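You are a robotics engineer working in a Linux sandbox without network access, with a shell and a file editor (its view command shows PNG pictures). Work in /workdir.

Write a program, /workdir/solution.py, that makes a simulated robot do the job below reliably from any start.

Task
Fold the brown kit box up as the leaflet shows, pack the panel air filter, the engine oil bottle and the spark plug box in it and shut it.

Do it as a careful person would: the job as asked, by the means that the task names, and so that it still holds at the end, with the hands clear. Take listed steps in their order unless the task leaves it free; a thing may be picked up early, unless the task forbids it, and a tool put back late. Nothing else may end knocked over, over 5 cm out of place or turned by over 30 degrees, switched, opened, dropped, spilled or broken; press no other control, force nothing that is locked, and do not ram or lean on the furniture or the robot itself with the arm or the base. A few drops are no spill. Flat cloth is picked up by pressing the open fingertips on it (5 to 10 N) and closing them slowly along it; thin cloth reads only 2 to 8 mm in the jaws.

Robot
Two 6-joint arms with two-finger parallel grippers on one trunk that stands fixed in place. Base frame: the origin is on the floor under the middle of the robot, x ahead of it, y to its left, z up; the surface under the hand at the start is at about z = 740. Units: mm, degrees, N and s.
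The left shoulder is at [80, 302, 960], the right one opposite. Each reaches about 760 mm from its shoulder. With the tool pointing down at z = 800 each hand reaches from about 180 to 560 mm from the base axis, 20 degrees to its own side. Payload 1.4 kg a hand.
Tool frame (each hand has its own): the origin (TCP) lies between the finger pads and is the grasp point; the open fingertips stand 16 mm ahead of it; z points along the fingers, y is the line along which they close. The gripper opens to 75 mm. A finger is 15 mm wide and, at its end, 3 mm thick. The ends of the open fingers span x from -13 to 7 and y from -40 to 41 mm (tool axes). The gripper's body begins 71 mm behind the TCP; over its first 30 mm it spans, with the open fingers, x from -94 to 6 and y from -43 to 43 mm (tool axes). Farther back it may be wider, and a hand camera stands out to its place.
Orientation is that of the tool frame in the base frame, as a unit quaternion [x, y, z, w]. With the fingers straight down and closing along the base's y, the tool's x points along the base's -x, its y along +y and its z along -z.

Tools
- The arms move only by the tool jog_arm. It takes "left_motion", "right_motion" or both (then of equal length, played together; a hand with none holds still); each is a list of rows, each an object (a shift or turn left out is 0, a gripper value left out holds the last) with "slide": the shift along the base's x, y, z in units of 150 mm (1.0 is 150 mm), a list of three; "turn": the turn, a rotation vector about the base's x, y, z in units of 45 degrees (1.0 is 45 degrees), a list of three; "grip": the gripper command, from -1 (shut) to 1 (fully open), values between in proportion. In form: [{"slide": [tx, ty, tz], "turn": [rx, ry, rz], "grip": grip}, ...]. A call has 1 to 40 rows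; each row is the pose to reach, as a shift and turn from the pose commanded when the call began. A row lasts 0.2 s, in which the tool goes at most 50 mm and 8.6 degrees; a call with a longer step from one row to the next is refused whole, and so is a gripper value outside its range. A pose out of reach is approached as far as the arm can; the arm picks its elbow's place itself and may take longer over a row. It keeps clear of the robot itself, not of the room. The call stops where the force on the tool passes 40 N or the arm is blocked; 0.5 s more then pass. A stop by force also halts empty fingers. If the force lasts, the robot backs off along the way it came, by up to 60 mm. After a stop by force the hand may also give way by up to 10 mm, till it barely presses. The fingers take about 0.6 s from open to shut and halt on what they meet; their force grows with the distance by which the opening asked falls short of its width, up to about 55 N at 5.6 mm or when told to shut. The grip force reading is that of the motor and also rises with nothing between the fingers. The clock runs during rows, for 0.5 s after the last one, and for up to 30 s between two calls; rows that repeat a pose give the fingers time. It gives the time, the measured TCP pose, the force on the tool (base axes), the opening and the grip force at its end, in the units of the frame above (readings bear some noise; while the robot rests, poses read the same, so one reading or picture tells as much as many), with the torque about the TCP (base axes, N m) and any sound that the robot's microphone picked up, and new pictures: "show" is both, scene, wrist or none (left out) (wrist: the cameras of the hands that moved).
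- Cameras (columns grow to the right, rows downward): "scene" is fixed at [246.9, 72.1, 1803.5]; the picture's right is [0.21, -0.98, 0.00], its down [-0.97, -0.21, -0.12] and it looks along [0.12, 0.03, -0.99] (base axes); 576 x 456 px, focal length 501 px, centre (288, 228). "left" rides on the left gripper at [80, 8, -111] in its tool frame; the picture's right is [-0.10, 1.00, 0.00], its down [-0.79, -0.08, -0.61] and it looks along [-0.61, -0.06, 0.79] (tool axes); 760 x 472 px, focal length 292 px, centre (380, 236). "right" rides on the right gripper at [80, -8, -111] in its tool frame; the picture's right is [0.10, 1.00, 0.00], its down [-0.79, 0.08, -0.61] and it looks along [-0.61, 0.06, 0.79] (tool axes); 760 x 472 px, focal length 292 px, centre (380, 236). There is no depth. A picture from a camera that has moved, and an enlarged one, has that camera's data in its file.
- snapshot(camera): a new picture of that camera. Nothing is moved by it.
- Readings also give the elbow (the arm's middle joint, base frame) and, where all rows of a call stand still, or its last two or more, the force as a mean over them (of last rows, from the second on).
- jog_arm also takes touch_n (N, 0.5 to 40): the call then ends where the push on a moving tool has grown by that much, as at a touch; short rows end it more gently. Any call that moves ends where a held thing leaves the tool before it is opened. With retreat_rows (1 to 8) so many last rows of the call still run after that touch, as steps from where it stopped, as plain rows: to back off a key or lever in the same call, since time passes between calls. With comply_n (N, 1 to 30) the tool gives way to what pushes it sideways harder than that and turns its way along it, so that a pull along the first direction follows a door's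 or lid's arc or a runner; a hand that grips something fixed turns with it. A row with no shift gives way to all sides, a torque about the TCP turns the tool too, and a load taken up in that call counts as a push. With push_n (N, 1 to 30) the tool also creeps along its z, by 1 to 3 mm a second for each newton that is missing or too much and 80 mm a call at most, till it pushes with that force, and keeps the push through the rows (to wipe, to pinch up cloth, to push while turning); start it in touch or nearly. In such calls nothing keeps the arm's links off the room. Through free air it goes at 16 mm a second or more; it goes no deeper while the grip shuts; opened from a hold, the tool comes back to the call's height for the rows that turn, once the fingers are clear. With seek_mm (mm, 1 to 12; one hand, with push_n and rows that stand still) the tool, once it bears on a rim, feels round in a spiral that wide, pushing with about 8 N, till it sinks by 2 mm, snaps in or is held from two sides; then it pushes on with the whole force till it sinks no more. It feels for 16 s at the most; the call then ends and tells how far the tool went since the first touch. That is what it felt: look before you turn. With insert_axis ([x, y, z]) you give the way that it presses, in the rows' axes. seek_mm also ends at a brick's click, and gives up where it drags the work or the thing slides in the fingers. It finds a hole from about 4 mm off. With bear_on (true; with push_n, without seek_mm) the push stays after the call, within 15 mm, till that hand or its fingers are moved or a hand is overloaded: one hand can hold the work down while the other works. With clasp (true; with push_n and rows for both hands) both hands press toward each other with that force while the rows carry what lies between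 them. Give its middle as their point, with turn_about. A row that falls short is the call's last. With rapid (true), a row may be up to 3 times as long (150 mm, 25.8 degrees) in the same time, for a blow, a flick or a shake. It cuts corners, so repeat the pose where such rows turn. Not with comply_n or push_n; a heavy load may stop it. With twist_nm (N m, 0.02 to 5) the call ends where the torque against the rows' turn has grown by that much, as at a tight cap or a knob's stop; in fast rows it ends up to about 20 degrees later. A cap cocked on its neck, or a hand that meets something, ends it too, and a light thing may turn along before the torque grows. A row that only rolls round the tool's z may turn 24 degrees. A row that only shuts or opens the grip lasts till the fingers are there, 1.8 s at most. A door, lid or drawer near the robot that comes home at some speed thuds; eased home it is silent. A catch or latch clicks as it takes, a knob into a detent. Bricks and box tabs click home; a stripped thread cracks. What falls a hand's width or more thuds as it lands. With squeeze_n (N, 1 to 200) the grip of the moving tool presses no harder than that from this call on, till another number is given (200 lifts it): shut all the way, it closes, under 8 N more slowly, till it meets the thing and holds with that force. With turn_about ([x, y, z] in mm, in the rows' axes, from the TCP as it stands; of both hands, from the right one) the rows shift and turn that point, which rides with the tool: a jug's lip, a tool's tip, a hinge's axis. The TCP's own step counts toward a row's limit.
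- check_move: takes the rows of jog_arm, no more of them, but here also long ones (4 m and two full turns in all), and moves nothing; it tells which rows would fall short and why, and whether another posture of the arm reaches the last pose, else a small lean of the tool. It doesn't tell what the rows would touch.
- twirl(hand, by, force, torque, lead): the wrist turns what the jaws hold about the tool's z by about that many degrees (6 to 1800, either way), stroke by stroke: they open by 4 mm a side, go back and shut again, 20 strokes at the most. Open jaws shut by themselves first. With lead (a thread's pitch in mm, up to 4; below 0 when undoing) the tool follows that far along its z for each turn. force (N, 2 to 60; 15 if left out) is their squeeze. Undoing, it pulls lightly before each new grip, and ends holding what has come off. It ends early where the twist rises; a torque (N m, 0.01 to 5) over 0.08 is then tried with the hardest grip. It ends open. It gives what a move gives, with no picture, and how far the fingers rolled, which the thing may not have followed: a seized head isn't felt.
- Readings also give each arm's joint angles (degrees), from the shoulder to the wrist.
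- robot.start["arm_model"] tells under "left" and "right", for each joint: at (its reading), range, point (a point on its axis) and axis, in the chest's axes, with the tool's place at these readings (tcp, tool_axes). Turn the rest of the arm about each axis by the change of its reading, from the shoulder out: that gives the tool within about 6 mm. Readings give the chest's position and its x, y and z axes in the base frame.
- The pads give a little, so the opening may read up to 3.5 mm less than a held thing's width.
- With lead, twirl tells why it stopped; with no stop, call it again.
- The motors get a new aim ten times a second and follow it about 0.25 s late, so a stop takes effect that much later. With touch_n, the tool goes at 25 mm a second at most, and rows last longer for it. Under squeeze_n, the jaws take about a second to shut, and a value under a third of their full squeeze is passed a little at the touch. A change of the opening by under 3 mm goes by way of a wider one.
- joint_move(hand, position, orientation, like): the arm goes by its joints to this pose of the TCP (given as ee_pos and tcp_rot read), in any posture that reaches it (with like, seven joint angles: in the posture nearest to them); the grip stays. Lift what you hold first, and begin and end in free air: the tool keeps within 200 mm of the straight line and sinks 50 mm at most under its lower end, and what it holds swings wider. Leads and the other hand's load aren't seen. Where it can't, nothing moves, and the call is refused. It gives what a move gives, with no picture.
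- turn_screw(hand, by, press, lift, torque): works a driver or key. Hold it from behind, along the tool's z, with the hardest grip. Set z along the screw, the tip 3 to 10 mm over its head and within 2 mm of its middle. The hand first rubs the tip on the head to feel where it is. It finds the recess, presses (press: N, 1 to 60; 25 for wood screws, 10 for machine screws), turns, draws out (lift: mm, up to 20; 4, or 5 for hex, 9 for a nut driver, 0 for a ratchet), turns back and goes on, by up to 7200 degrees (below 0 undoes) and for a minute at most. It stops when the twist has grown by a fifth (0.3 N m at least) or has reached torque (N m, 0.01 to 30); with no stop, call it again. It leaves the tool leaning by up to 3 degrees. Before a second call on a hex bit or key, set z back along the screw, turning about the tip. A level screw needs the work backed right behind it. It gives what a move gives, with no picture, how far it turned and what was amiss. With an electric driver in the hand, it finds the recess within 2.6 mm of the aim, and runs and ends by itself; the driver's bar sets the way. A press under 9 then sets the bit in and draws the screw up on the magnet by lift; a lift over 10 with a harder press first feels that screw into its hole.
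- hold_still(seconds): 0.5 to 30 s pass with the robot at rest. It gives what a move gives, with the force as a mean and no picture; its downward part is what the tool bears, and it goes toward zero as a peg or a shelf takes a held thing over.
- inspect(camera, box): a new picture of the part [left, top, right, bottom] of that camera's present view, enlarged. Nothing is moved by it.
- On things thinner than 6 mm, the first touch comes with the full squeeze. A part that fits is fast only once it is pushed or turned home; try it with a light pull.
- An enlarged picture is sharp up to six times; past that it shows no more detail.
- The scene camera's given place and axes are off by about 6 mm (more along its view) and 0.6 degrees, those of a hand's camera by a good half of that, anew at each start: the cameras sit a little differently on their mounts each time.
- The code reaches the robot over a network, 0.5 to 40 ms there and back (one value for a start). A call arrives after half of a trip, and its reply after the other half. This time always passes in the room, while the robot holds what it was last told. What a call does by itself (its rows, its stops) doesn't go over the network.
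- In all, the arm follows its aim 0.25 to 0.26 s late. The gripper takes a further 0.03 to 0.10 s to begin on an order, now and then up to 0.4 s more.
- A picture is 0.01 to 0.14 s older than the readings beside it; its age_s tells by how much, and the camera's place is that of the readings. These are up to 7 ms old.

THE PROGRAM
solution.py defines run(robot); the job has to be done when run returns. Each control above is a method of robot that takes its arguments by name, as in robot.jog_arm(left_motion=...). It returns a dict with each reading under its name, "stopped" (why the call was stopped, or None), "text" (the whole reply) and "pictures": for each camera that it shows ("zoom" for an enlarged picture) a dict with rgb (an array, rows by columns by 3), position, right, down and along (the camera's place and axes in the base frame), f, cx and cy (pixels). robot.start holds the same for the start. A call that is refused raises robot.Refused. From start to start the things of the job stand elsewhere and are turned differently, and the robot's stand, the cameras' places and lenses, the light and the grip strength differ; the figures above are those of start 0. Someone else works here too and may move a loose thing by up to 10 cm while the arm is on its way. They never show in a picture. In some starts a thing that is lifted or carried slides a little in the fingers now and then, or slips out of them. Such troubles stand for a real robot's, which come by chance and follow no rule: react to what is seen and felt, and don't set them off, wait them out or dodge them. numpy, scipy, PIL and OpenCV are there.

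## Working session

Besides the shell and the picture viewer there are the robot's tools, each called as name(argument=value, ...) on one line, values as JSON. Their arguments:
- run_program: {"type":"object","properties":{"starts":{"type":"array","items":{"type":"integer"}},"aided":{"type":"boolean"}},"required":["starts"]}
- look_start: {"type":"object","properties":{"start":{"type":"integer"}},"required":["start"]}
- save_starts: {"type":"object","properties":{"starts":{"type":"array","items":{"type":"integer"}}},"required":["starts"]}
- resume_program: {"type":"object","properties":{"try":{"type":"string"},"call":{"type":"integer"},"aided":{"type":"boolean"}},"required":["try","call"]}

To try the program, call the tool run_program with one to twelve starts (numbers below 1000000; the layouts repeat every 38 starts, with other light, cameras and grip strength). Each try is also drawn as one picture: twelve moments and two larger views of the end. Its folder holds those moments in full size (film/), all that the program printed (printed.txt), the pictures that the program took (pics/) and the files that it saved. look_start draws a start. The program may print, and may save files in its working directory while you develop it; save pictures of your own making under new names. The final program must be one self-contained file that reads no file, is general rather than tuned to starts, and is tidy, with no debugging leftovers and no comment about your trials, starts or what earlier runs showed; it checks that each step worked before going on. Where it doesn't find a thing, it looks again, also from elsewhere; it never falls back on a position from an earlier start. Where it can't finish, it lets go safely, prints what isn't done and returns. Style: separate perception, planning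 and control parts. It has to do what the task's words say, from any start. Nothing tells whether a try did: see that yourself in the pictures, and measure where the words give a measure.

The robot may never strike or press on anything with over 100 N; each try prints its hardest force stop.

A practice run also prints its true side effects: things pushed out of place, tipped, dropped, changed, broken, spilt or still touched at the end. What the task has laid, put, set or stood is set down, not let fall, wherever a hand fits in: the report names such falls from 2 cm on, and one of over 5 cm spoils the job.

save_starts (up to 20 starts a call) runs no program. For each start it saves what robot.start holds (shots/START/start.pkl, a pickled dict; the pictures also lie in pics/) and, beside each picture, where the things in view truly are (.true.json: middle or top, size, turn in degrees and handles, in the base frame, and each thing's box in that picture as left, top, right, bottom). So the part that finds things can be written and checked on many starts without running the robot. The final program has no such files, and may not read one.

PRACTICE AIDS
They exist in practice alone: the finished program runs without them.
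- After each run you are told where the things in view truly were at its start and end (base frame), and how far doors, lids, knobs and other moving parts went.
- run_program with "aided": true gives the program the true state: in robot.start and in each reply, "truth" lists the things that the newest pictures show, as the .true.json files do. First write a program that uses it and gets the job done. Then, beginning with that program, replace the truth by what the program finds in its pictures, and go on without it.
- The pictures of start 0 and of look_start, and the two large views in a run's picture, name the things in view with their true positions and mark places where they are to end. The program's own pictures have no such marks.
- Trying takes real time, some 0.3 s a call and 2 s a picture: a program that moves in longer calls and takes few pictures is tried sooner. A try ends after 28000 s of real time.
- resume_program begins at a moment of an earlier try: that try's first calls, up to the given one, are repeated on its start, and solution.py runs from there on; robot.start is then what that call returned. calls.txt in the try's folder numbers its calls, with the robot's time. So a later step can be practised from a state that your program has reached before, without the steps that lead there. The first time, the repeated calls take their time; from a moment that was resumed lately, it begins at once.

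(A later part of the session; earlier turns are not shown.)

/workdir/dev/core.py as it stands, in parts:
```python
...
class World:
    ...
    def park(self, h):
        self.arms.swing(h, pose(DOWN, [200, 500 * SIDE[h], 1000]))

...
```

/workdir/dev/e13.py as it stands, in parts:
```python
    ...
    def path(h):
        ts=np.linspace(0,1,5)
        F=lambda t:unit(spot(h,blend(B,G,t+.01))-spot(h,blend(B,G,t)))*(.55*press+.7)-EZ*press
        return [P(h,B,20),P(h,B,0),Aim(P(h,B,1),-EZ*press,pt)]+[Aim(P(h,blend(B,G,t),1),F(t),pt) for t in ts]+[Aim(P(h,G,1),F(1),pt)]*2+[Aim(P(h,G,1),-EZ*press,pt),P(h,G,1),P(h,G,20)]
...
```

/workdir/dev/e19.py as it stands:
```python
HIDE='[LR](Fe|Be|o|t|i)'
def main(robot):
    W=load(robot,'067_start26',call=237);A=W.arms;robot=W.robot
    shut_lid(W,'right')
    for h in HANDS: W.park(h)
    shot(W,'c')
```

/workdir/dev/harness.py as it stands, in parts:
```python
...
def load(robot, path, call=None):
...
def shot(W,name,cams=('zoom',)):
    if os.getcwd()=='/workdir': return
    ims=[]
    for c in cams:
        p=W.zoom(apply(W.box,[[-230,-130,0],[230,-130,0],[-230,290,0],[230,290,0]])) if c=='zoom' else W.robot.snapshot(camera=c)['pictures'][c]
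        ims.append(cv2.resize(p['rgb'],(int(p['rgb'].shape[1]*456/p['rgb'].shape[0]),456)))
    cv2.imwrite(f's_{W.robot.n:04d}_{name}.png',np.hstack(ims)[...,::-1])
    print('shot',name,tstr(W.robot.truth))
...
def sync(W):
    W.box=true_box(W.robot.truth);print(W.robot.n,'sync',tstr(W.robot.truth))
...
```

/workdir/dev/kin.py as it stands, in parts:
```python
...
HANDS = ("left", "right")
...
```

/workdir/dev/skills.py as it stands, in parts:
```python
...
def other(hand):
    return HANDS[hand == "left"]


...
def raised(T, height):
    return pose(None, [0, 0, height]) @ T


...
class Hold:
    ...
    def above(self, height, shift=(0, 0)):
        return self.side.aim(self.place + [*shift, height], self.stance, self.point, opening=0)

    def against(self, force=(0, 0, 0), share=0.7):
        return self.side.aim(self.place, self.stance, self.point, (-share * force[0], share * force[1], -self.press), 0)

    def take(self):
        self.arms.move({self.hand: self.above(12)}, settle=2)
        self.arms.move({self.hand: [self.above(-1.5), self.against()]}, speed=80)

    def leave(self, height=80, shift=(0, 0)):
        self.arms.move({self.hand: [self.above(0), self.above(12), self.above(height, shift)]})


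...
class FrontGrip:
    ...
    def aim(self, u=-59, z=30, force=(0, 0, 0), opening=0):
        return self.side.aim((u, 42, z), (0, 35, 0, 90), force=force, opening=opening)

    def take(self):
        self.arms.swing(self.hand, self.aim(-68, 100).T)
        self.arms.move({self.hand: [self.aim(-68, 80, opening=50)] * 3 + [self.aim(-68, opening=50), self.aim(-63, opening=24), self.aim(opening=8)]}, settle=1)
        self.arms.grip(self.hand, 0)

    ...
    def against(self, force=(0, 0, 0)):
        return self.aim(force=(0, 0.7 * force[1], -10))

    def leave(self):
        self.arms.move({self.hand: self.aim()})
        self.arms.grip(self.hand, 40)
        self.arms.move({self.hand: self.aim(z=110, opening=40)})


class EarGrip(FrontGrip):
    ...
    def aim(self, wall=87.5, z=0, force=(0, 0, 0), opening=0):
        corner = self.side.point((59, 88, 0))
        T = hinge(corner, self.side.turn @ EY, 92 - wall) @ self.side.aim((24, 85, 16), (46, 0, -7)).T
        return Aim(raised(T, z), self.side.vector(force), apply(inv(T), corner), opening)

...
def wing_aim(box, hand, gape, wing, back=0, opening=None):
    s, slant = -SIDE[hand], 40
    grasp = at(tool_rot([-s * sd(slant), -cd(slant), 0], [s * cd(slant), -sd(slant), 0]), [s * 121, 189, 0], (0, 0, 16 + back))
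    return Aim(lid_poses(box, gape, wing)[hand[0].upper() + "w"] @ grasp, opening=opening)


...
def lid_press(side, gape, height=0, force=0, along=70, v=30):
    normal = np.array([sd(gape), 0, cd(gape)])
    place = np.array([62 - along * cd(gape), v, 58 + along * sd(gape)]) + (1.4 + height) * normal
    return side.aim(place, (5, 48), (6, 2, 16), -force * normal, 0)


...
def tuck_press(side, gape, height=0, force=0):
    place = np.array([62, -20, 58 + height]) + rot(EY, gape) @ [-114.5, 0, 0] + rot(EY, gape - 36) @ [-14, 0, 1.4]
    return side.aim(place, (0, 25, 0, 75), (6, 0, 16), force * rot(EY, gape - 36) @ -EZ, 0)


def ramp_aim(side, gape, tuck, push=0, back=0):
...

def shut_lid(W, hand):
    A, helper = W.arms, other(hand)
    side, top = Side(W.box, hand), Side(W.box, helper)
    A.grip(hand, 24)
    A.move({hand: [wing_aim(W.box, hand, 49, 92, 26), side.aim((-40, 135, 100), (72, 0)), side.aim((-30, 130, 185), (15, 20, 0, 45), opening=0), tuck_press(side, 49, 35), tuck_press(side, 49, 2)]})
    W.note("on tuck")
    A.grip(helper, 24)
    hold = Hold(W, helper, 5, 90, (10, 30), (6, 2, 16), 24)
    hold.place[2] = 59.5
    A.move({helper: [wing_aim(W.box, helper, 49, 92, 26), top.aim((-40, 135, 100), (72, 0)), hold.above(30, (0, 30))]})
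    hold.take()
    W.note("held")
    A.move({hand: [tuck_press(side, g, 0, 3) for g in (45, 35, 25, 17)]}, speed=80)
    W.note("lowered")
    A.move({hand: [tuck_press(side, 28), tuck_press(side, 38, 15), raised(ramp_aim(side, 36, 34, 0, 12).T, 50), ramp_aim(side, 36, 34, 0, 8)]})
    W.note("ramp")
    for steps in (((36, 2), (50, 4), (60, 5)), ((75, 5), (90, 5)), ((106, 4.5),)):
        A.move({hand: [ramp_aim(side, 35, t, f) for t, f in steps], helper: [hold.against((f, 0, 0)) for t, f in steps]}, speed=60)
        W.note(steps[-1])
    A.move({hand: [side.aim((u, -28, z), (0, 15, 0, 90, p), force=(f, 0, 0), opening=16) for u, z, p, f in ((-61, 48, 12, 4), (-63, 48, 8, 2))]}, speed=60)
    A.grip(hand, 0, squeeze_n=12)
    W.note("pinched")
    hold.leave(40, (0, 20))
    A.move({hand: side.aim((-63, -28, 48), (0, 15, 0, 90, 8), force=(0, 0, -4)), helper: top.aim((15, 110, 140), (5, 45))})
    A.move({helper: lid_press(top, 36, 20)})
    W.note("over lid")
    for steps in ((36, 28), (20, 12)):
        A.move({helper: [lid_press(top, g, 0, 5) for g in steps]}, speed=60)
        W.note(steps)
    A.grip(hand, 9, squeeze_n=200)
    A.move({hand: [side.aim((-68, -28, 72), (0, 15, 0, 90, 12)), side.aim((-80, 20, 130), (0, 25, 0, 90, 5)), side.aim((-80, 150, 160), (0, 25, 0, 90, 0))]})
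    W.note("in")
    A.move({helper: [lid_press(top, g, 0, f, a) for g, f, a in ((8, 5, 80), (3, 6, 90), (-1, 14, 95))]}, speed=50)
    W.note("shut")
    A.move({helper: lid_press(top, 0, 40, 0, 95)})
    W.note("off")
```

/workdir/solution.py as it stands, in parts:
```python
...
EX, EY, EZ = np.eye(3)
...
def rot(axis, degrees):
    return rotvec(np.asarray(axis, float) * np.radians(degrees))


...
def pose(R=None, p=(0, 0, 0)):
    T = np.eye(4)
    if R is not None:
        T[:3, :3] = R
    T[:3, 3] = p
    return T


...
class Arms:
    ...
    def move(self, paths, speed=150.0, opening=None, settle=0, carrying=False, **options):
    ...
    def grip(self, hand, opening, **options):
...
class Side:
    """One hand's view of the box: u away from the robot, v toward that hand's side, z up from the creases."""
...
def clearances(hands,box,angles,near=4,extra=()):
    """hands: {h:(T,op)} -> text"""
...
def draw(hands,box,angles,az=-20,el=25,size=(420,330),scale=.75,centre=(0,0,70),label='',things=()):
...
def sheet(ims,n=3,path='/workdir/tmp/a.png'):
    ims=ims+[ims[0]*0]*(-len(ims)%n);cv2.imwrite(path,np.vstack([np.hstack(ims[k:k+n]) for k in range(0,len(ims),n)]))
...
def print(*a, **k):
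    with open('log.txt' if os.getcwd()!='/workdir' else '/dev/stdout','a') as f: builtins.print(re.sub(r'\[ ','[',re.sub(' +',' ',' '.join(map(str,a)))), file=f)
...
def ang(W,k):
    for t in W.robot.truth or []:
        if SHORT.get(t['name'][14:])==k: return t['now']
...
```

```bash
cd /workdir; for r in 063 064 065 066 067; do echo == $r; cut -c1-200 runs/${r}_start26/log.txt; done; ls runs/066_start26; cat dev/e17.py dev/e18.py; cat tmp/g3.py
```

```text
== 063
225 sync box [416, 5, 741] -89 t0 
229 gripped l e[0 -1 -1] F[0 0 -1] o2.1 r e[0 -2 1] F[3 0 0] o2.1 box [414, 4, 743] -89 t1 B=86 lid=-2 RFe=90 RBe=90 Lt=86 Ro=90 Rt=81 Ri=98
230 creased l e[-1 0 -1] F[2 -1 0] o2.1 r e[1 -1 1] F[-4 0 0] o2.1 box [412, 6, 743] -89 t1 B=86 lid=-3 tuck=40 RFe=90 RBe=90 Lt=86 Ro=90 Rt=81 Ri=98
232 free l e[-1 0 -1] F[-3 1 -1] o40.1 r e[1 0 1] F[-4 -1 0] o2.1 box [412, 6, 743] -89 t1 B=86 lid=-3 tuck=39 RFe=90 RBe=90 Lt=86 Ro=90 Rt=81 Ri=98
234 gripped l e[-1 -1 0] F[-1 0 0] o2.1 r e[0 -1 1] F[-3 0 0] o2.1 box [412, 5, 743] -88 t1 lid=-3 tuck=39 RBe=90 Lo=90 Lt=86 Li=93 Ro=90 Rt=81 Ri=98
235 (74, 93) l e[1 0 1] F[1 -2 0] o2.1 r e[0 -1 1] F[1 -2 -2] o2.1 box [414, 7, 742] -88 t0 lid=20 tuck=39 Lw=93 Rw=93 LFe=90 Lo=90 Lt=86 Li=93 Ro=90 Rt=81 Ri=98
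236 (58, 92) l e[-1 -1 0] F[0 0 -4] o2.1 r e[0 -2 2] F[-1 1 -2] o2.1 box [414, 6, 741] -88 t0 Lw=91 Rw=92 LFe=90 RFe=90 RBe=90 Lo=90 Lt=86 Li=93 Ro=90 Rt=81 Ri=98
shot a box [414, 6, 742] -88 t0 F=85 lid=36 tuck=39 Lw=91 Rw=92 Lo=90 Lt=86 Li=93 Ro=90 Rt=81 Ri=98
240 on lid l e[0 1 0] F[0 -2 -3] o2.1 r e[3 0 -2] F[-5 1 -1] o0.0 box [414, 7, 742] -88 t0 B=86 lid=36 tuck=39 Lw=91 Rw=85 Lo=90 Lt=86 Li=93 Ro=90 Rt=81 Ri=98
242 free l e[0 1 0] F[0 0 2] o23.9 r e[0 1 -3] F[-3 1 0] o0.0 box [391, -4, 741] -91 t0 B=86 lid=9 tuck=38 Lw=51 Rw=48 Lo=90 Lt=86 Li=93 Ro=90 Rt=81 Ri=98
243 lowered l e[0 1 0] F[0 1 2] o23.9 r e[-7 9 -17] F[-3 0 1] o0.0 box [367, -3, 741] -93 t0 B=86 lid=8 tuck=38 Lw=51 Rw=48 Lo=90 Lt=86 Li=93 Ro=90 Rt=81 Ri=98
244 ramp l e[0 1 -1] F[2 -4 0] o0.0 r e[-8 9 -18] F[-2 1 1] o0.0 box [367, -3, 741] -93 t0 F=85 B=86 lid=7 tuck=38 Lw=51 Rw=48 Lt=86 Li=93 Ro=90 Rt=81 Ri=98
245 (35, 60, 6) l e[18 -1 3] F[-1 2 0] o0.0 r e[-8 9 -18] F[-2 1 1] o0.0 box [367, -3, 741] -93 t0 F=85 B=86 lid=7 tuck=38 Lw=51 Rw=48 Lt=86 Li=93 Ro=90 Rt=81 Ri=98
246 (34, 90, 5) l e[14 -1 8] F[-2 4 2] o0.0 r e[-8 10 -18] F[-2 0 0] o0.0 box [366, -3, 741] -93 t0 F=85 B=86 lid=7 tuck=38 Rw=48 Lo=90 Lt=86 Li=93 Ro=90 Rt=81 Ri=98
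247 (31, 100, 4.5) l e[11 0 8] F[-1 3 1] o0.0 r e[-7 10 -17] F[-3 0 0] o0.0 box [365, -3, 741] -93 t0 F=85 B=86 lid=7 Lw=51 Rw=48 Lo=90 Lt=86 Li=93 Ro=90 Rt=81 Ri=98
248 (18, 104, 3) l e[9 -1 5] F[0 1 0] o0.0 r e[-5 10 -19] F[3 -1 -3] o0.0 box [363, -3, 741] -93 t0 F=85 B=86 lid=8 tuck=38 Lw=51 Rw=48 Lo=90 Lt=86 Li=93 Ro=90 Rt=81 Ri=98
 NOTE 249 left hand out of reach, approached as far as the arm can row 2 (row 2: the arm would meet the robot's body; short by 20.0 mm and 1.0 degrees)
run:1119 main:1163 shut_lid:963 move:366 RuntimeError('out of reach')
last call 249
real 95
== 064
239 on tuck l e[-1 1 0] F[0 -1 -2] o2.1 r e[-2 0 -1] F[3 -2 -2] o0.0 box [416, 7, 741] -87 t0 F=85 lid=36 tuck=48 Lw=90 Rw=84
241 free l e[0 0 -1] F[-1 1 3] o23.9 r e[0 0 -1] F[1 -2 -3] o0.0 box [416, 7, 741] -87 t0 F=85 lid=35 tuck=49 Lw=82 Rw=84
242 lowered l e[0 0 -1] F[-1 1 2] o23.9 r e[1 -1 0] F[0 1 -2] o0.0 box [418, 7, 742] -87 t0 F=85 lid=36 tuck=93 Lw=82 Rw=85
243 on lid l e[8 2 -4] F[-2 -1 -2] o0.0 r e[-8 6 -3] F[2 -1 -3] o0.0 box [393, -1, 741] -71 t0 F=85 B=86 lid=26 tuck=104 Lw=51 Rw=72
244 ramp l e[-1 4 -8] F[0 0 0] o0.0 r e[-1 0 0] F[2 -2 -1] o0.0 box [375, 4, 742] -73 t0 F=85 B=86 lid=9 tuck=54 Lw=51 Rw=48
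245 (31, 60, 6) l e[-1 4 -8] F[0 0 -1] o0.0 r e[18 -2 4] F[-2 4 1] o0.0 box [374, 3, 741] -73 t0 F=85 B=86 lid=7 tuck=52 Lw=51 Rw=48
246 (31, 90, 5) l e[-1 4 -8] F[-1 -1 -1] o0.0 r e[14 0 7] F[-1 2 1] o0.0 box [373, 3, 741] -73 t0 F=85 B=86 lid=6 tuck=52 Lw=51 Rw=48
247 (30, 100, 4.5) l e[-1 3 -8] F[2 0 -1] o0.0 r e[12 -1 8] F[-2 3 1] o0.0 box [373, 3, 741] -73 t0 F=85 B=86 lid=6 tuck=52 Lw=51
248 (18, 104, 3) l e[-5 11 -18] F[-1 0 0] o0.0 r e[10 -1 7] F[1 -3 0] o0.0 box [365, 1, 741] -73 t0 F=85 B=86 lid=6 tuck=51 Lw=51
249 in l e[-6 11 -19] F[-2 0 0] o0.0 r e[-1 0 -1] F[0 0 2] o0.0 box [365, 1, 741] -73 t0 B=86 lid=6 tuck=51 Lw=51 Rw=48
250 shut l e[-3 23 -32] F[1 0 0] o0.0 r e[0 0 0] F[-1 1 1] o0.0 box [364, 1, 741] -73 t0 B=86 lid=6 tuck=51 Lw=51 Rw=48
251 off l e[1 1 -1] F[0 0 2] o0.0 r e[0 0 0] F[0 0 1] o0.0 box [364, 1, 741] -73 t0 B=86 lid=6 tuck=51 Lw=51 Rw=48
shot c box [364, 1, 741] -73 t0 
last call 254
real 63
== 065
239 on tuck l e[-1 1 0] F[0 -1 -1] o2.1 r e[-1 -2 8] F[-1 0 -13] o35.1 box [416, 7, 741] -87 t0 F=85 B=86 lid=36 tuck=50 Lw=90 Rw=84
241 free l e[-1 1 0] F[-1 1 2] o23.9 r e[-2 -1 2] F[1 -2 -3] o35.1 box [419, 6, 741] -89 t0 F=85 B=86 lid=36 tuck=57 Lw=84 Rw=85
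242 56 l e[-1 2 0] F[1 0 0] o23.9 r e[-4 1 0] F[-3 2 -4] o35.3 box [421, 5, 741] -89 t0 F=85 lid=44 tuck=64 Lw=86 Rw=87
243 50 l e[-1 2 0] F[1 0 0] o23.9 r e[-2 1 -3] F[-3 1 -4] o36.5 box [421, 5, 741] -89 t0 F=85 lid=50 tuck=59 Lw=88 Rw=88
244 44 l e[-1 2 0] F[1 0 0] o23.9 r e[-1 1 -3] F[-2 0 -1] o38.6 box [422, 5, 741] -89 t0 F=85 lid=55 tuck=53 Lw=88 Rw=88
245 37 l e[-1 2 0] F[0 0 0] o23.9 r e[2 1 -3] F[-3 1 -2] o39.9 box [422, 5, 742] -89 t1 F=85 lid=60 tuck=49 Lw=88 Rw=88
246 30 l e[-1 2 0] F[1 1 0] o23.9 r e[4 1 -2] F[-3 2 -2] o40.9 box [422, 5, 743] -89 t1 F=85 lid=66 tuck=44 Lw=88 Rw=88
247 on lid l e[5 1 -3] F[-4 -1 -10] o0.0 r e[0 3 -4] F[0 0 0] o40.7 box [417, 5, 741] -87 t0 F=85 B=87 lid=66 tuck=43 Lw=88 Rw=88
248 (30, 80) l e[2 1 -5] F[-1 0 -8] o0.0 r e[-3 6 -5] F[1 2 -1] o35.7 box [417, 5, 741] -87 t0 F=85 B=87 lid=71 tuck=58 Lw=88 Rw=88
249 (30, 100) l e[2 2 -6] F[-1 0 -8] o0.0 r e[-1 8 -6] F[2 0 -2] o31.7 box [419, 5, 741] -86 t0 F=85 B=87 lid=80 tuck=44 Lw=88 Rw=88
250 (26, 104) l e[0 2 -7] F[1 -1 -10] o0.0 r e[2 9 -4] F[0 0 -2] o30.7 box [419, 5, 741] -86 t0 F=85 B=87 lid=85 tuck=39 Lw=89 Rw=89
251 (18, 100) l e[3 2 -5] F[-3 0 -8] o0.0 r e[5 9 2] F[2 -1 -6] o30.4 box [419, 5, 741] -86 t0 F=85 B=87 lid=90 tuck=24 Lw=89 Rw=89
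252 in l e[0 1 0] F[-3 0 3] o0.0 r e[-4 6 -3] F[4 -2 -5] o43.3 box [419, 4, 741] -86 t0 F=85 B=88 lid=89 tuck=31 Lw=89 Rw=89
253 shut l e[0 1 1] F[0 1 2] o0.0 r e[-2 5 3] F[5 -4 -26] o43.0 box [419, 4, 741] -86 t0 F=85 B=88 lid=92 tuck=2 Lw=89 Rw=89
254 off l e[0 1 1] F[-1 1 0] o0.0 r e[0 0 0] F[1 -1 1] o43.3 box [419, 4, 741] -86 t0 F=85 B=88 lid=73 tuck=18 Lw=88 Rw=88
shot c box [419, 4, 741] -86 t0 
last call 257
real 73
== 066
239 on tuck l e[0 1 0] F[0 -1 -2] o2.1 r e[-1 -1 1] F[0 1 -2] o35.1 box [416, 7, 742] -87 t0 F=85 B=86 lid=36 tuck=44 Lw=90 Rw=84
241 free l e[0 1 0] F[-1 2 3] o23.9 r e[-1 -1 1] F[-1 0 -2] o35.1 box [416, 7, 741] -87 t0 F=85 B=86 lid=35 tuck=45 Lw=82 Rw=84
242 (56,) l e[0 1 0] F[-1 0 2] o23.9 r e[2 -2 6] F[-2 -1 -9] o35.5 box [416, 7, 741] -87 t0 F=85 B=86 lid=36 tuck=73 Lw=82 Rw=85
243 (50, 42, 35) l e[0 1 0] F[-1 1 3] o23.9 r e[31 -6 14] F[-5 -1 -13] o40.3 box [413, 9, 741] -88 t0 F=85 B=86 lid=38 tuck=103 Lw=83 Rw=85
244 sync box [413, 9, 741] -88 t0 F=85 B=86 lid=38 tuck=103 Lw=83 Rw=85
245 on lid l e[2 0 0] F[-3 0 -2] o0.0 r e[-1 0 1] F[0 -1 -3] o39.5 box [408, 6, 742] -89 t0 F=85 B=87 lid=55 tuck=65 Lw=88 Rw=88
246 ramp l e[-2 1 -4] F[2 -1 0] o0.0 r e[-2 -1 1] F[2 0 -1] o0.0 box [372, 5, 741] -101 t0 F=85 B=87 lid=65 tuck=75 Lw=88 Rw=88
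247 (34, 60, 6) l e[-2 3 -5] F[-1 0 -2] o0.0 r e[13 1 2] F[1 2 -1] o0.0 box [405, 3, 741] -101 t0 F=85 B=87 lid=62 tuck=74 Lw=88 Rw=88
248 (33, 90, 5) l e[6 0 -1] F[-3 0 -4] o0.0 r e[3 4 1] F[0 2 0] o0.0 box [411, 3, 742] -101 t1 F=85 B=87 lid=60 tuck=88 Lw=88 Rw=88
249 (31, 100, 4.5) l e[9 -1 1] F[-4 0 -4] o0.0 r e[0 5 0] F[2 1 1] o0.0 box [413, 3, 742] -102 t0 F=85 B=87 lid=59 tuck=93 Lw=88 Rw=88
250 (27, 106, 4.5) l e[11 -1 3] F[-3 0 -9] o0.0 r e[-4 8 -5] F[6 -5 1] o0.0 box [413, 3, 741] -102 t0 F=85 B=87 lid=59 tuck=98 Lw=88 Rw=88
251 (16, 106, 3) l e[18 -4 8] F[-3 -1 -12] o0.0 r e[-3 5 -5] F[3 2 1] o0.0 box [413, 3, 741] -102 t0 F=85 B=87 lid=60 tuck=97 Lw=88 Rw=88
252 in l e[0 8 -13] F[0 0 -2] o0.0 r e[0 0 0] F[-1 1 1] o0.0 box [370, -8, 741] -85 t0 F=85 B=88 lid=48 tuck=48 Lw=87 Rw=88
253 shut l e[-1 19 -28] F[1 0 -2] o0.0 r e[0 0 1] F[1 0 0] o0.0 box [362, -9, 741] -82 t0 F=85 B=88 lid=48 tuck=48 Lw=87 Rw=88
254 off l e[2 1 0] F[-4 1 2] o0.0 r e[0 -1 1] F[1 -1 0] o0.0 box [362, -9, 741] -82 t0 B=88 lid=48 tuck=48 Lw=87 Rw=88
shot c box [362, -9, 741] -82 t0 
last call 257
real 70
== 067
225 sync box [416, 5, 741] -89 t0 
229 gripped l e[0 -1 -2] F[0 0 0] o2.1 r e[0 -1 -1] F[2 0 0] o2.1 box [413, 4, 743] -89 t1 B=86 lid=-2
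230 creased l e[-1 1 -2] F[3 -1 1] o2.1 r e[1 -2 1] F[-5 0 -1] o2.1 box [412, 6, 744] -88 t1 B=86 lid=-3 tuck=40
232 free l e[0 0 -1] F[-3 1 -1] o40.1 r e[1 -1 0] F[-4 1 -1] o2.1 box [412, 4, 743] -88 t1 B=86 lid=-3 tuck=39
234 gripped l e[-1 0 -2] F[2 0 0] o2.1 r e[1 -1 0] F[-4 0 0] o2.1 box [412, 4, 744] -88 t1 lid=-3 Lw=-1
235 (74, 93) l e[0 2 0] F[1 -3 0] o2.1 r e[-1 -1 0] F[2 -3 -1] o2.1 box [412, 9, 742] -89 t0 lid=19 Lw=93 Rw=91
236 (49, 92) l e[-1 0 0] F[-1 1 -1] o2.1 r e[0 -2 2] F[-1 1 -5] o2.1 box [413, 7, 742] -89 t0 Lw=91 Rw=91
237 sync box [413, 7, 742] -89 t0 Lw=91 Rw=91
239 on tuck l e[-1 1 0] F[1 -1 -2] o2.1 r e[-2 0 0] F[0 0 -2] o55.2 box [415, 7, 742] -88 t0 F=85 B=86 lid=43 tuck=34 Lw=90 Rw=86
241 free l e[-1 1 0] F[5 0 -1] o0.0 r e[-1 -2 0] F[0 0 -2] o55.4 box [414, 5, 741] -87 t0 F=85 lid=42 tuck=35 Lw=86 Rw=86
243 held l e[0 3 -3] F[2 0 -22] o0.0 r e[-1 -2 0] F[0 -1 -2] o55.2 box [414, 5, 742] -87 t0 F=85 B=86 lid=42 tuck=35 Lw=86 Rw=86
244 (49, 55, 44, 2) l e[0 3 -3] F[1 0 -22] o0.0 r e[-8 -1 2] F[4 -2 -6] o56.5 box [414, 5, 741] -87 t0 F=85 B=86 lid=48 tuck=29 Lw=87 Rw=87
245 (47, 70, 44, 3) l e[1 3 -2] F[0 0 -22] o0.0 r e[-14 -1 1] F[2 0 -8] o52.9 box [414, 5, 741] -87 t0 F=85 B=86 lid=54 tuck=33 Lw=88 Rw=88
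246 (44, 85, 44, 4) l e[1 3 -2] F[0 0 -21] o0.0 r e[-18 -1 -5] F[8 -1 -8] o50.4 box [415, 5, 741] -87 t0 F=85 B=84 lid=62 tuck=40 Lw=88 Rw=88
247 (38, 100, 44, 4.5) l e[6 3 -3] F[0 1 -21] o0.0 r e[-10 0 -8] F[10 -2 -9] o49.8 box [424, 7, 741] -85 t0 F=85 B=84 lid=66 tuck=58 Lw=88 Rw=88
248 (31, 104, 42, 4.5) l e[7 4 -3] F[0 0 -22] o0.0 r e[-3 0 -2] F[7 -2 -7] o49.6 box [425, 7, 741] -85 t0 F=85 B=84 lid=68 tuck=68 Lw=88 Rw=88
249 (26, 105, 35, 5) l e[6 4 -3] F[1 0 -21] o0.0 r e[0 1 2] F[8 -2 -7] o49.6 box [425, 7, 741] -85 t0 F=85 B=84 lid=68 tuck=70 Lw=88 Rw=88
250 (18, 100, 26, 5) l e[15 8 -5] F[-2 0 -19] o0.0 r e[6 4 6] F[6 -2 -4] o31.3 box [445, 11, 741] -79 t0 F=85 B=84 lid=71 tuck=49 Lw=88 Rw=88
251 in l e[14 8 -5] F[-1 0 -20] o0.0 r e[-7 6 -5] F[4 -2 -1] o41.2 box [445, 11, 741] -79 t0 F=85 B=84 lid=85 tuck=47 Lw=88
253 shut l e[1 1 0] F[0 0 1] o0.0 r e[-12 16 -14] F[0 1 -2] o41.2 box [451, 10, 741] -79 t0 F=86 lid=87 tuck=49 Lw=89 Rw=89
254 off l e[1 1 1] F[0 0 2] o0.0 r e[-1 0 0] F[2 -1 2] o41.2 box [457, 13, 741] -81 t0 F=86 lid=69 tuck=39 Lw=88 Rw=88
shot c box [457, 13, 741] -81 t0 
last call 257
real 134
calls.txt
ck_auto.pkl
film
film.png
log.txt
pics
printed.txt
s_0257_c.png
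solution.py
def main(robot):
    W=load(robot,'033_start26',call=42);A=W.arms;robot=W.robot
    for x,y,pitch,roll in ((300,(380,-300),0,0),(540,(60,-60),25,90),(370,(130,-130),0,0)):
        P=lambda h,z:at(rot(EY,-pitch)@rot(EZ,-roll*SIDE[h])@DOWN,[x,y[h=='right'],740+z])
        for h in HANDS: A.swing(h,P(h,50))
        A.move({h:P(h,8) for h in HANDS},opening={h:0 for h in HANDS},settle=2)
        L={h:[] for h in HANDS};z0=3*(x>300)
        for z in np.arange(2,-6,-1)+z0:
            A.move({h:P(h,z) for h in HANDS})
            for h in HANDS: L[h].append((apply(A.model[h].tool(A.q(h)),(0,0,16))[2]-740-z0,A.force(h)[2]))
        for h in HANDS: print(x,h[0],np.array(L[h])[:,0],np.array(L[h])[:,1].round())
        A.move({h:P(h,50) for h in HANDS})
def main(robot):
    W=load(robot,'060_start26',call=205);A=W.arms;robot=W.robot
    hold=WallGrip(W,'left')
    roll_side(W,'right',hold);hold.leave()
    for h in HANDS: W.park(h)
    shot(W,'c')
import sys;sys.path.insert(0,'/workdir');sys.path.insert(0,'/workdir/tmp')
from solution import *
from g2 import angs
ims=[]
for x in (415,):
    B=pose(rot(EZ,-90),[x,0,741.4]);l,r=Side(B,'left'),Side(B,'right')
    def chk(tag,al,ar,ang,pic=0):
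        H={s.hand:(a.T,a.opening or 3) for s,a in((l,al),(r,ar)) if a}
        print(x,tag,clearances(H,B,dict(ang,B=87,lid=ang['lid']-1)))
        if pic: ims.append(draw(H,B,ang,az=-70,el=20,label=tag,centre=(0,-30,110)))
    for g,t in ((97,0),(108,88)): chk('tuck',tuck_aim(B,'left',g,t),wing_aim(B,'right',g,0),angs(g,0,t),1)
    for g,w in ((78,80),(74,93),(58,92)): chk('wing',wing_aim(B,'left',g,w),wing_aim(B,'right',g,w),angs(g,w,40))
    chk('back',wing_aim(B,'left',58,92),wing_aim(B,'right',58,92,45,24),angs(58,90,40),1)
    for a in (r.aim((-60, 150, 130), (70, 10)), r.aim((40, 130, 150), (15, 45), opening=0),lid_press(r,58)): chk('round',wing_aim(B,'left',58,92),a,angs(58,90,40))
    chk('appr',ramp_aim(l,35,40,0,20),lid_press(r,35),angs(35,90,40))
    for g,t in ((35,40),(35,75),(27,104)): chk('ramp',ramp_aim(l,g,t),lid_press(r,g),angs(g,90,t),1)
sheet(ims)
```

```bash
cd /workdir; python3 - <<'E'
s=open('dev/skills.py').read()
a=s.index('def shut_lid')
s=s[:a]+'''def shut_lid(W, hand):
    A, helper = W.arms, other(hand)
    side, top = Side(W.box, hand), Side(W.box, helper)
    A.grip(hand, 24)
    A.move({hand: [wing_aim(W.box, hand, 49, 92, 26), side.aim((-40, 135, 100), (72, 0)), side.aim((-30, 130, 185), (15, 20, 0, 45), opening=0), tuck_press(side, 49, 35), tuck_press(side, 49, 2)]})
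    W.note("on tuck")
    A.grip(helper, 24)
    hold = Hold(W, helper, -15, 88, (0, 8, 0, -90, 5), (6, 0, 16), 24)
    hold.place[2] = 59.5
    A.move({helper: [wing_aim(W.box, helper, 49, 92, 26), top.aim((-40, 135, 100), (72, 0)), hold.above(30, (0, 30))]})
    hold.take()
    W.note("held")
    A.move({hand: [tuck_press(side, g, 0, 3) for g in (45, 35, 25, 12)]}, speed=80)
    W.note("lowered")
    A.move({hand: [tuck_press(side, 28), tuck_press(side, 40, 15)]})
    W.note("sprung")
    gape, tuck = 93 - (ang(W, "lid") or 55), ang(W, "tuck") or 39
    A.move({hand: [raised(ramp_aim(side, gape, tuck, 0, 12).T, 50), ramp_aim(side, gape, tuck, 0, 8)]})
    W.note("ramp")
    for steps in (((40, 2), (50, 3), (60, 4)), ((75, 4), (90, 4.5)), ((104, 4.5),)):
        A.move({hand: [ramp_aim(side, gape, t, f) for t, f in steps], helper: [hold.against((f, 0, 0)) for t, f in steps]}, speed=60)
        W.note(steps[-1])
    A.move({hand: [side.aim((u, -28, z), (0, 15, 0, 90, p), force=(f, 0, 0), opening=16) for u, z, p, f in ((-63, 66, 12, 4), (-63, 48, 12, 4), (-63, 48, 8, 2))]}, speed=60)
    W.note("astride")
    A.grip(hand, 0, squeeze_n=12)
    W.note("pinched")
    hold.leave(40, (0, 20))
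    A.move({hand: side.aim((-63, -28, 48), (0, 15, 0, 90, 8), force=(0, 0, -4)), helper: top.aim((15, 110, 140), (5, 45))})
    A.move({helper: lid_press(top, gape + 4, 20)})
    W.note("over lid")
    for steps in ((gape, 28), (20, 12)):
        A.move({helper: [lid_press(top, g, 0, 5) for g in steps]}, speed=60)
        W.note(steps)
    A.grip(hand, 9, squeeze_n=200)
    A.move({hand: [side.aim((-68, -28, 72), (0, 15, 0, 90, 12)), side.aim((-80, 20, 130), (0, 25, 0, 90, 5)), side.aim((-80, 150, 160), (0, 25, 0, 90, 0))]})
    W.note("in")
    A.move({helper: [lid_press(top, g, 0, f, a) for g, f, a in ((8, 5, 80), (3, 6, 90), (-1, 14, 95))]}, speed=50)
    W.note("shut")
    A.move({helper: lid_press(top, 0, 40, 0, 95)})
    W.note("off")
'''
open('dev/skills.py','w').write(s)
E
./mk dev/e19.py; cat tmp/g2.py | head -5; cat > tmp/g4.py <<'E'
import sys;sys.path.insert(0,'/workdir')
from solution import *
def angs(g,w,t): return dict(F=85,B=87,lid=93-g,tuck=t,Lw=w,Rw=w,**{s+k:90 for s in 'LR' for k in ('Fe','Be','o','t','i')})
ims=[]
B=pose(rot(EZ,-90),[415,0,741.4]);l,r=Side(B,'left'),Side(B,'right')
def chk(tag,al,ar,ang,pic=0,az=-70):
    H={s.hand:(a.T,a.opening or 3) for s,a in((l,al),(r,ar)) if a}
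    builtins.print(tag,clearances(H,B,ang))
    if pic: ims.append(draw(H,B,ang,az=az,el=15,label=tag,centre=(0,-30,110)))
if __name__=='__main__':
    hold=l.aim((-15,88,59.5),(0,8,0,-90,5),(6,0,16))
    for g in (49,12): chk('press',hold,tuck_press(r,g),angs(g,88,39),1)
    for t in (40,70,104): chk('ramp',hold,ramp_aim(r,38,t),angs(38,88,t),1,60)
    chk('lid',lid_press(l,38),r.aim((-63,-28,48),(0,15,0,90,8)),angs(38,88,100),1,60)
    sheet(ims)
E
python3 tmp/g4.py
```

```text
! 240 left margin 6 plate 46 [ 52.   36.  152.1 -82.4 142.9  18.7]
! 241 left margin 7 plate 18 [ 57.   32.8 156.2 -80.7 147.6  22.1]
! 242 left margin 3 plate 189 [ 18.6  21.2 115.5  35.4  82.3 115.5]
! 243 left margin 0 plate 185 [ 21.   25.  116.4  30.9  82.6 117.8]
! 247 left margin 1 plate 165 [ 21.   26.1 117.4  37.4  90.  117.3]
! 248 left margin 1 plate 159 [ 21.2  26.1 117.5  39.2  89.3 116.7]
! 249 left margin 1 plate 158 [ 21.2  26.1 117.5  39.5  89.1 116.6]
! 252 left margin 1 plate 165 [ 21.1  25.7 117.2  37.6  87.5 116.9]
dry ok 43 s
import sys;sys.path.insert(0,'/workdir')
from solution import *
BASE=dict(F=85,B=86,LFe=90,RFe=90,LBe=90,RBe=90,Lo=90,Lt=88,Li=92,Ro=90,Rt=88,Ri=92)
def angs(al,w=0,t=0): return dict(BASE,lid=94-al,Lw=w,Rw=w,tuck=t)
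def wing(B,h,al,w,g,a=70,d=37):
press l:JOINT 5 [ 22.9  26.8 113.1  32.4  84.6 112.9] l:Lw(f-0=4) l:Lo(f+0=0 f-0=1) l:Lt(f+0=-1 f-0=-0) l:Li(f+0=1 f-0=2) r:tuck(f+0=0 f-0=1) ARMS cam-f+3=1
press l:JOINT 5 [ 22.9  26.8 113.1  32.4  84.6 112.9] l:Lw(f+0=4) l:Lo(f+0=0 f-0=1) l:Lt(f+0=-1 f-0=-0) l:Li(f+0=1 f-0=2) r:tuck(f+0=2 f-0=-1) ARMS cam-body=0
ramp l:JOINT 5 [ 22.9  26.8 113.1  32.4  84.6 112.9] l:Lw(f+0=3 f-0=3) l:Lo(f+0=0 f-0=1) l:Lt(f+0=-1 f-0=-0) l:Li(f+0=1 f-0=2) ARMS cam-body=0
ramp l:JOINT 5 [ 22.9  26.8 113.1  32.4  84.6 112.9] l:Lw(f+0=3 f-0=3) l:Lo(f+0=0 f-0=1) l:Lt(f+0=-1 f-0=-0) l:Li(f+0=1 f-0=2) r:tuck(f-1=4) ARMS cam-body=0
ramp l:JOINT 5 [ 22.9  26.8 113.1  32.4  84.6 112.9] l:Lw(f+0=3 f-0=3) l:Lo(f+0=0 f-0=1) l:Lt(f+0=-1 f-0=-0) l:Li(f+0=1 f-0=2) r:tuck(f-0=1 f-1=1) ARMS cam-body=0
lid l:lid(f+0=-1 f+1=4 f-0=2) r:F(f+0=-0 f+1=4 f-0=-0 f-1=4) r:lid(body=2) r:tuck(f-1=-1 f-2=-1 f-3=2 body=-1) ARMS cam-body=19
```

View /workdir/tmp/a.png

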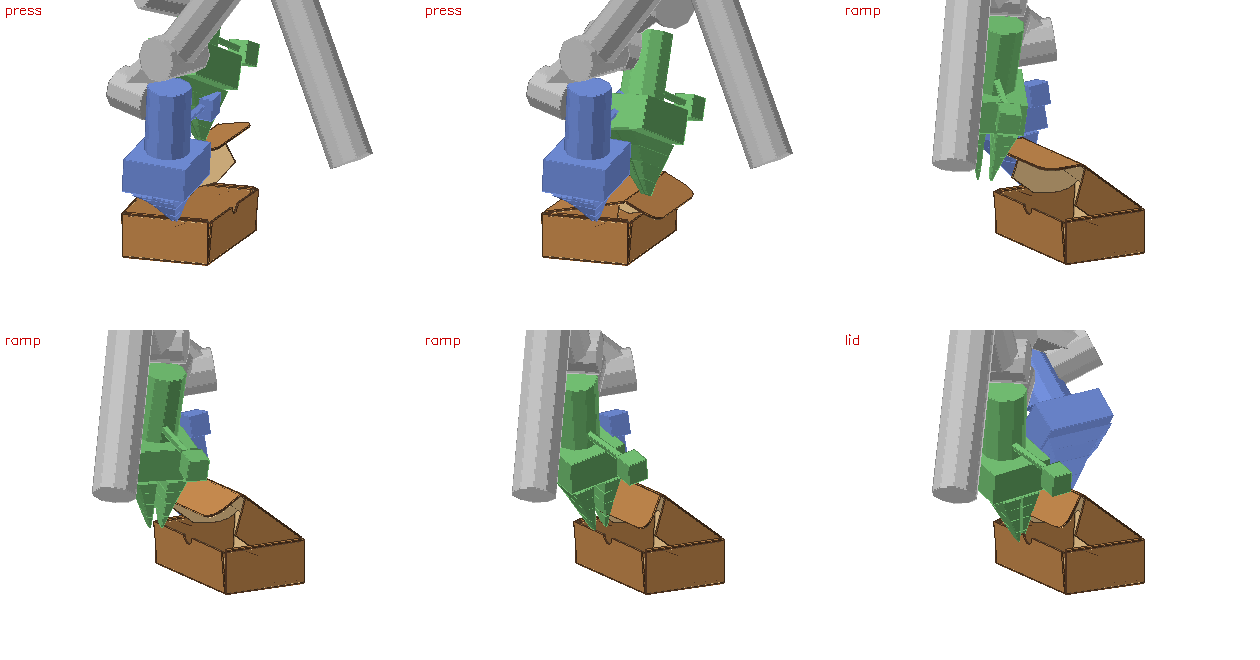

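```bash
cd /workdir; sed -i 's/hold = Hold(W, helper, -15, 88, (0, 8, 0, -90, 5), (6, 0, 16), 24)/hold = Hold(W, helper, 10, 86, (10, 26), (6, 2, 16), 24)/' dev/skills.py; sed -i 's/hold=l.aim.*/hold=l.aim((10,88,59.5),(10,26),(6,2,16))/' tmp/g4.py; ./mk dev/e19.py; python3 tmp/g4.py
```

```text
! 240 left margin 6 plate 46 [ 52.   36.  152.1 -82.4 142.9  18.7]
! 241 left margin 7 plate 18 [ 57.   32.8 156.2 -80.7 147.6  22.1]
dry ok 39 s
press l:lid(body=4) l:Lw(f+0=3 f-0=-1 f-1=1 f-2=4) l:Lo(f+0=2) l:Lt(f+0=-1 f-0=2) l:Li(f+0=2 f-0=3) r:tuck(f+0=0 f-0=1)
press l:lid(f-0=2) l:Lw(f+0=4 f-0=-1) l:Lo(f+0=2) l:Lt(f+0=-1 f-0=2) l:Li(f+0=2 f-0=3) r:tuck(f+0=2 f-0=-1) ARMS body-f-3=21
ramp l:Lw(f+0=3 f-0=-1 f-1=1) l:Lo(f+0=2) l:Lt(f+0=-1 f-0=2) l:Li(f+0=2 f-0=3)
ramp l:Lw(f+0=3 f-0=-1 f-1=1) l:Lo(f+0=2) l:Lt(f+0=-1 f-0=2) l:Li(f+0=2 f-0=3) r:tuck(f-1=4) ARMS cam-f+3=24
ramp l:Lw(f+0=3 f-0=-1 f-1=1) l:Lo(f+0=2) l:Lt(f+0=-1 f-0=2) l:Li(f+0=2 f-0=3) r:tuck(f-0=1 f-1=1)
lid l:lid(f+0=-1 f+1=4 f-0=2) r:F(f+0=-0 f+1=4 f-0=-0 f-1=4) r:lid(body=2) r:tuck(f-1=-1 f-2=-1 f-3=2 body=-1) ARMS cam-body=19
```

resume_program(try="067_start26", call=237, aided=true)

```text
start 26: the program ran to its end; ended at 414 s after 27 calls; force stops 0; side effects: none; picture: runs/069_start26/film.png
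truly, at the start (base frame, mm): brown kit box middle [351.0, -29.0, 741.0], turned -103.0 degrees; panel air filter middle [518.0, 199.0, 750.0], turned 10.0 degrees; brown kit box inside top [355.0, -29.0, 743.0], turned -103.0 degrees; engine oil bottle middle [455.0, -308.0, 752.0], turned 67.0 degrees; spark plug box middle [294.0, 295.0, 752.0], turned -84.0 degrees; brown kit box right outer wall middle [324.0, -148.0, 741.0], turned to -0.0 degrees (shut 90.0, open 0.0); brown kit box right wall top middle [317.0, -180.0, 741.0], turned to 0.0 degrees (shut 90.0, open 0.0); brown kit box right front ear middle [241.0, -123.0, 741.0], turned to -0.0 degrees (shut 90.0, open 0.0); brown kit box right inner wall middle [310.0, -211.0, 741.0], turned to 0.0 degrees (shut 90.0, open 0.0); brown kit box right back ear middle [410.0, -161.0, 741.0], turned to 0.0 degrees (shut 90.0, open 0.0); brown kit box front wall middle [265.0, -10.0, 741.0], turned to 0.0 degrees (shut 90.0, open 0.0); brown kit box back wall middle [437.0, -48.0, 741.0], turned to -0.0 degrees (shut 90.0, open 0.0); brown kit box left front ear middle [292.0, 104.0, 741.0], turned to -0.0 degrees (shut 90.0, open 0.0); brown kit box right lid wing middle [500.0, -168.0, 741.0], turned to 0.0 degrees (shut 90.0, open 0.0); brown kit box lid middle [521.0, -67.0, 741.0], turned to -0.0 degrees (shut 90.0, open 0.0); brown kit box left outer wall middle [378.0, 91.0, 741.0], turned to -0.0 degrees (shut 90.0, open 0.0)
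truly, at the end (base frame, mm): brown kit box middle [397.0, -46.0, 741.0], turned -38.0 degrees; panel air filter middle [519.0, 238.0, 750.0], turned -2.0 degrees; brown kit box inside top [400.0, -43.0, 743.0], turned -38.0 degrees; engine oil bottle middle [447.0, -327.0, 752.0], turned 72.0 degrees; spark plug box middle [294.0, 295.0, 752.0], turned -84.0 degrees
truly, parts that move: brown kit box right outer wall turns from 90 (shut) to 0 (open) degrees: -0 at the start, -0 to 89.5 on the way, 89.5 at the end; brown kit box right wall top turns from 90 (shut) to 0 (open) degrees: 0 at the start, 0 to 81.4 on the way, 81.4 at the end; brown kit box right front ear turns from 90 (shut) to 0 (open) degrees: -0 at the start, -0 to 89.5 on the way, 89.5 at the end; brown kit box right inner wall turns from 90 (shut) to 0 (open) degrees: 0 at the start, 0 to 0 on the way, 0 at the end; brown kit box right back ear turns from 90 (shut) to 0 (open) degrees: 0 at the start, 0 to 0 on the way, 0 at the end; brown kit box front wall turns from 90 (shut) to 0 (open) degrees: 0 at the start, 0 to 85.4 on the way, 83.9 at the end; brown kit box back wall turns from 90 (shut) to 0 (open) degrees: -0 at the start, -0 to 86.4 on the way, 86.2 at the end; brown kit box left front ear turns from 90 (shut) to 0 (open) degrees: -0 at the start, -0 to 89.5 on the way, 89.5 at the end
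```

```bash
cd /workdir; ./lg
```

```text
runs/069_start26
239 on tuck l e[-1 1 -1] F[1 -1 -1] o2.1 r e[0 -1 1] F[-1 0 -5] o0.0 box [414, 7, 741] -88 t0 F=85 B=86 lid=44 tuck=34 Lw=90 Rw=87
243 held l e[2 3 -2] F[0 1 -22] o0.0 r e[0 0 0] F[3 -2 -1] o0.0 box [416, 5, 741] -88 t0 F=85 B=86 lid=43 tuck=38 Lw=86 Rw=86
244 lowered l e[1 3 -2] F[0 0 -21] o0.0 r e[2 0 -1] F[-2 3 -2] o0.0 box [416, 5, 741] -88 t0 F=85 B=86 lid=80 tuck=45 Lw=88 Rw=88
245 sprung l e[2 3 -1] F[-1 0 -21] o0.0 r e[-1 2 0] F[3 -1 1] o0.0 box [416, 5, 742] -88 t0 F=85 B=86 lid=56 tuck=39 Lw=88 Rw=88
246 ramp l e[2 2 -1] F[-1 1 -21] o0.0 r e[1 1 0] F[0 0 -1] o16.4 box [416, 5, 742] -88 t0 F=85 B=86 lid=56 tuck=39 Lw=88 Rw=88
247 (60, 4) l e[-2 3 -3] F[0 0 -20] o0.0 r e[8 2 -1] F[2 0 -2] o16.4 box [416, 5, 742] -88 t0 F=85 B=86 lid=56 tuck=48 Lw=88 Rw=88
248 (90, 4.5) l e[-2 3 -3] F[-1 0 -21] o0.0 r e[5 6 0] F[3 0 0] o16.2 box [416, 5, 743] -88 t1 F=85 B=86 lid=48 tuck=81 Lw=87 Rw=87
249 (104, 4.5) l e[-2 3 -3] F[-1 0 -21] o0.0 r e[7 6 1] F[1 1 0] o16.2 box [416, 5, 743] -88 t1 F=85 B=86 lid=43 tuck=91 Lw=86 Rw=86
250 astride l e[-1 2 -3] F[-1 2 -21] o0.0 r e[3 3 1] F[5 -3 -2] o16.4 box [416, 5, 741] -88 t0 F=85 B=86 lid=43 tuck=99 Lw=86 Rw=86
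251 pinched l e[-1 3 -3] F[-1 1 -21] o0.0 r e[5 2 1] F[3 -1 -2] o2.7 box [416, 5, 741] -88 t0 F=85 B=86 lid=43 tuck=92 Lw=86 Rw=86
254 over lid l e[0 0 1] F[4 -1 -1] o0.0 r e[3 0 1] F[1 -1 -6] o2.7 box [417, 5, 742] -88 t0 F=85 B=86 lid=43 tuck=92 Lw=86 Rw=86
255 (36.5, 28) l e[10 -2 4] F[-6 0 -7] o0.0 r e[4 -2 2] F[-2 2 -8] o2.7 box [417, 5, 741] -88 t0 F=84 B=86 lid=61 tuck=94 Lw=88 Rw=88
256 (20, 12) l e[23 -7 17] F[-3 -3 -15] o0.0 r e[3 -1 2] F[0 1 -7] o2.5 box [417, 5, 741] -88 t0 F=84 B=86 lid=61 tuck=94 Lw=88 Rw=88
258 in l e[0 5 -8] F[1 0 -2] o0.0 r e[1 0 0] F[1 0 2] o9.2 box [409, -37, 741] -42 t0 F=84 B=86 lid=42 tuck=53 Lw=86 Rw=86
259 shut l e[1 22 -29] F[0 0 -1] o0.0 r e[1 0 0] F[1 1 1] o9.2 box [397, -46, 741] -38 t0 F=84 B=86 lid=42 tuck=53 Lw=86 Rw=86
260 off l e[2 1 -2] F[1 -1 2] o0.0 r e[1 0 0] F[1 0 2] o9.2 box [397, -46, 741] -38 t0 F=84 B=86 lid=42 tuck=53 Lw=86 Rw=86
shot c box [397, -46, 741] -38 t0 
last call 263
real 97
```

```bash
cd /workdir; python3 - <<'E'
s=open('dev/skills.py').read()
a=s.index('    A.move({hand: [side.aim((u, -28, z), (0, 15, 0, 90, p)')
s=s[:a]+'''    shoehorn(W, hand, hold)


def shoehorn(W, hand, hold):
    A, helper = W.arms, other(hand)
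    side, top = Side(W.box, hand), Side(W.box, helper)

    def horn(u, z, nod, force=(0, 0, 0), opening=None):
        return side.aim((u, -28, z), (0, 15, 0, 90, nod), force=force, opening=opening)

    A.move({hand: [horn(-61, 66, 15, (4, 0, 0), 18), horn(-59, 49, 18, (4, 0, 0))]}, speed=60)
    W.note("astride")
    A.grip(hand, 0, squeeze_n=10)
    W.note("pinched")
    hold.leave(40, (0, 20))
    A.move({hand: horn(-60, 49, 18, (0, 0, -3)), helper: top.aim((15, 110, 140), (5, 45))})
    A.move({helper: lid_press(top, 52, 15, 0, 55)})
    W.note("over lid")
    for steps in ((50, 40, 30), (22,), (14,), (8,)):
        A.move({helper: [lid_press(top, g, 0, 6, 55) for g in steps]}, speed=60)
        W.note(steps)
    A.grip(hand, 10, squeeze_n=200)
    A.move({hand: [horn(-66, 66, 20), horn(-76, 85, 15)]}, speed=60)
    W.note("out")
    A.move({hand: side.aim((-80, 100, 140), (0, 25, 0, 90, 0))})
    A.move({helper: [lid_press(top, g, 0, f, 55) for g, f in ((4, 8), (-1, 20))]}, speed=50)
    W.note("shut")
    A.move({helper: lid_press(top, 0, 40, 0, 55)})
    W.note("off")
'''
open('dev/skills.py','w').write(s)
E
cat > dev/e20.py <<'E'
HIDE='[LR](Fe|Be|o|t|i)'
def main(robot):
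    W=load(robot,'069_start26',call=249);A=W.arms;robot=W.robot
    sync(W)
    hold = Hold(W, 'left', 10, 86, (10, 26), (6, 2, 16), 24);hold.place[2]=59.5
    shoehorn(W,'right',hold)
    for h in HANDS: W.park(h)
    shot(W,'c')
E
./mk dev/e20.py
```

```text
             ~~~~~~^^^
  File "/workdir/solution.py", line 1198, in main
    hold = Hold(W, 'left', 10, 86, (10, 26), (6, 2, 16), 24);hold.place[2]=59.5
  File "/workdir/solution.py", line 611, in __init__
    self.arms, self.hand, self.side = W.arms, hand, Side(W.box, hand)
                                                    ~~~~^^^^^^^^^^^^^
  File "/workdir/solution.py", line 497, in __init__
    yaw = yaw_of(box)
  File "/workdir/solution.py", line 437, in yaw_of
    return np.degrees(np.arctan2(T[1, 0], T[0, 0]))
                                 ~^^^^^^
TypeError: 'NoneType' object is not subscriptable
```

resume_program(try="069_start26", call=249, aided=true)

```text
start 26: the program ran to its end; ended at 416 s after 18 calls; force stops 0; side effects: none; picture: runs/070_start26/film.png
truly, at the start (base frame, mm): brown kit box middle [351.0, -29.0, 741.0], turned -103.0 degrees; panel air filter middle [518.0, 199.0, 750.0], turned 10.0 degrees; brown kit box inside top [355.0, -29.0, 743.0], turned -103.0 degrees; engine oil bottle middle [455.0, -308.0, 752.0], turned 67.0 degrees; spark plug box middle [294.0, 295.0, 752.0], turned -84.0 degrees; brown kit box right outer wall middle [324.0, -148.0, 741.0], turned to -0.0 degrees (shut 90.0, open 0.0); brown kit box right wall top middle [317.0, -180.0, 741.0], turned to 0.0 degrees (shut 90.0, open 0.0); brown kit box right front ear middle [241.0, -123.0, 741.0], turned to -0.0 degrees (shut 90.0, open 0.0); brown kit box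 right inner wall middle [310.0, -211.0, 741.0], turned to 0.0 degrees (shut 90.0, open 0.0); brown kit box right back ear middle [410.0, -161.0, 741.0], turned to 0.0 degrees (shut 90.0, open 0.0); brown kit box front wall middle [265.0, -10.0, 741.0], turned to 0.0 degrees (shut 90.0, open 0.0); brown kit box back wall middle [437.0, -48.0, 741.0], turned to -0.0 degrees (shut 90.0, open 0.0); brown kit box left front ear middle [292.0, 104.0, 741.0], turned to -0.0 degrees (shut 90.0, open 0.0); brown kit box right lid wing middle [500.0, -168.0, 741.0], turned to 0.0 degrees (shut 90.0, open 0.0); brown kit box lid middle [521.0, -67.0, 741.0], turned to -0.0 degrees (shut 90.0, open 0.0); brown kit box left outer wall middle [378.0, 91.0, 741.0], turned to -0.0 degrees (shut 90.0, open 0.0)
truly, at the end (base frame, mm): brown kit box middle [396.0, -43.0, 741.0], turned -60.0 degrees; panel air filter middle [519.0, 238.0, 750.0], turned -2.0 degrees; brown kit box inside top [399.0, -41.0, 743.0], turned -60.0 degrees; engine oil bottle middle [447.0, -327.0, 752.0], turned 72.0 degrees; spark plug box middle [294.0, 295.0, 752.0], turned -84.0 degrees
truly, parts that move: brown kit box right outer wall turns from 90 (shut) to 0 (open) degrees: -0 at the start, -0 to 89.5 on the way, 89.5 at the end; brown kit box right wall top turns from 90 (shut) to 0 (open) degrees: 0 at the start, 0 to 81.4 on the way, 81.4 at the end; brown kit box right front ear turns from 90 (shut) to 0 (open) degrees: -0 at the start, -0 to 89.5 on the way, 89.5 at the end; brown kit box right inner wall turns from 90 (shut) to 0 (open) degrees: 0 at the start, 0 to 0 on the way, 0 at the end; brown kit box right back ear turns from 90 (shut) to 0 (open) degrees: 0 at the start,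 0 to 0 on the way, 0 at the end; brown kit box front wall turns from 90 (shut) to 0 (open) degrees: 0 at the start, 0 to 91.3 on the way, 86.4 at the end; brown kit box back wall turns from 90 (shut) to 0 (open) degrees: -0 at the start, -0 to 86.4 on the way, 86.2 at the end; brown kit box left front ear turns from 90 (shut) to 0 (open) degrees: -0 at the start, -0 to 89.5 on the way, 89.5 at the end
```

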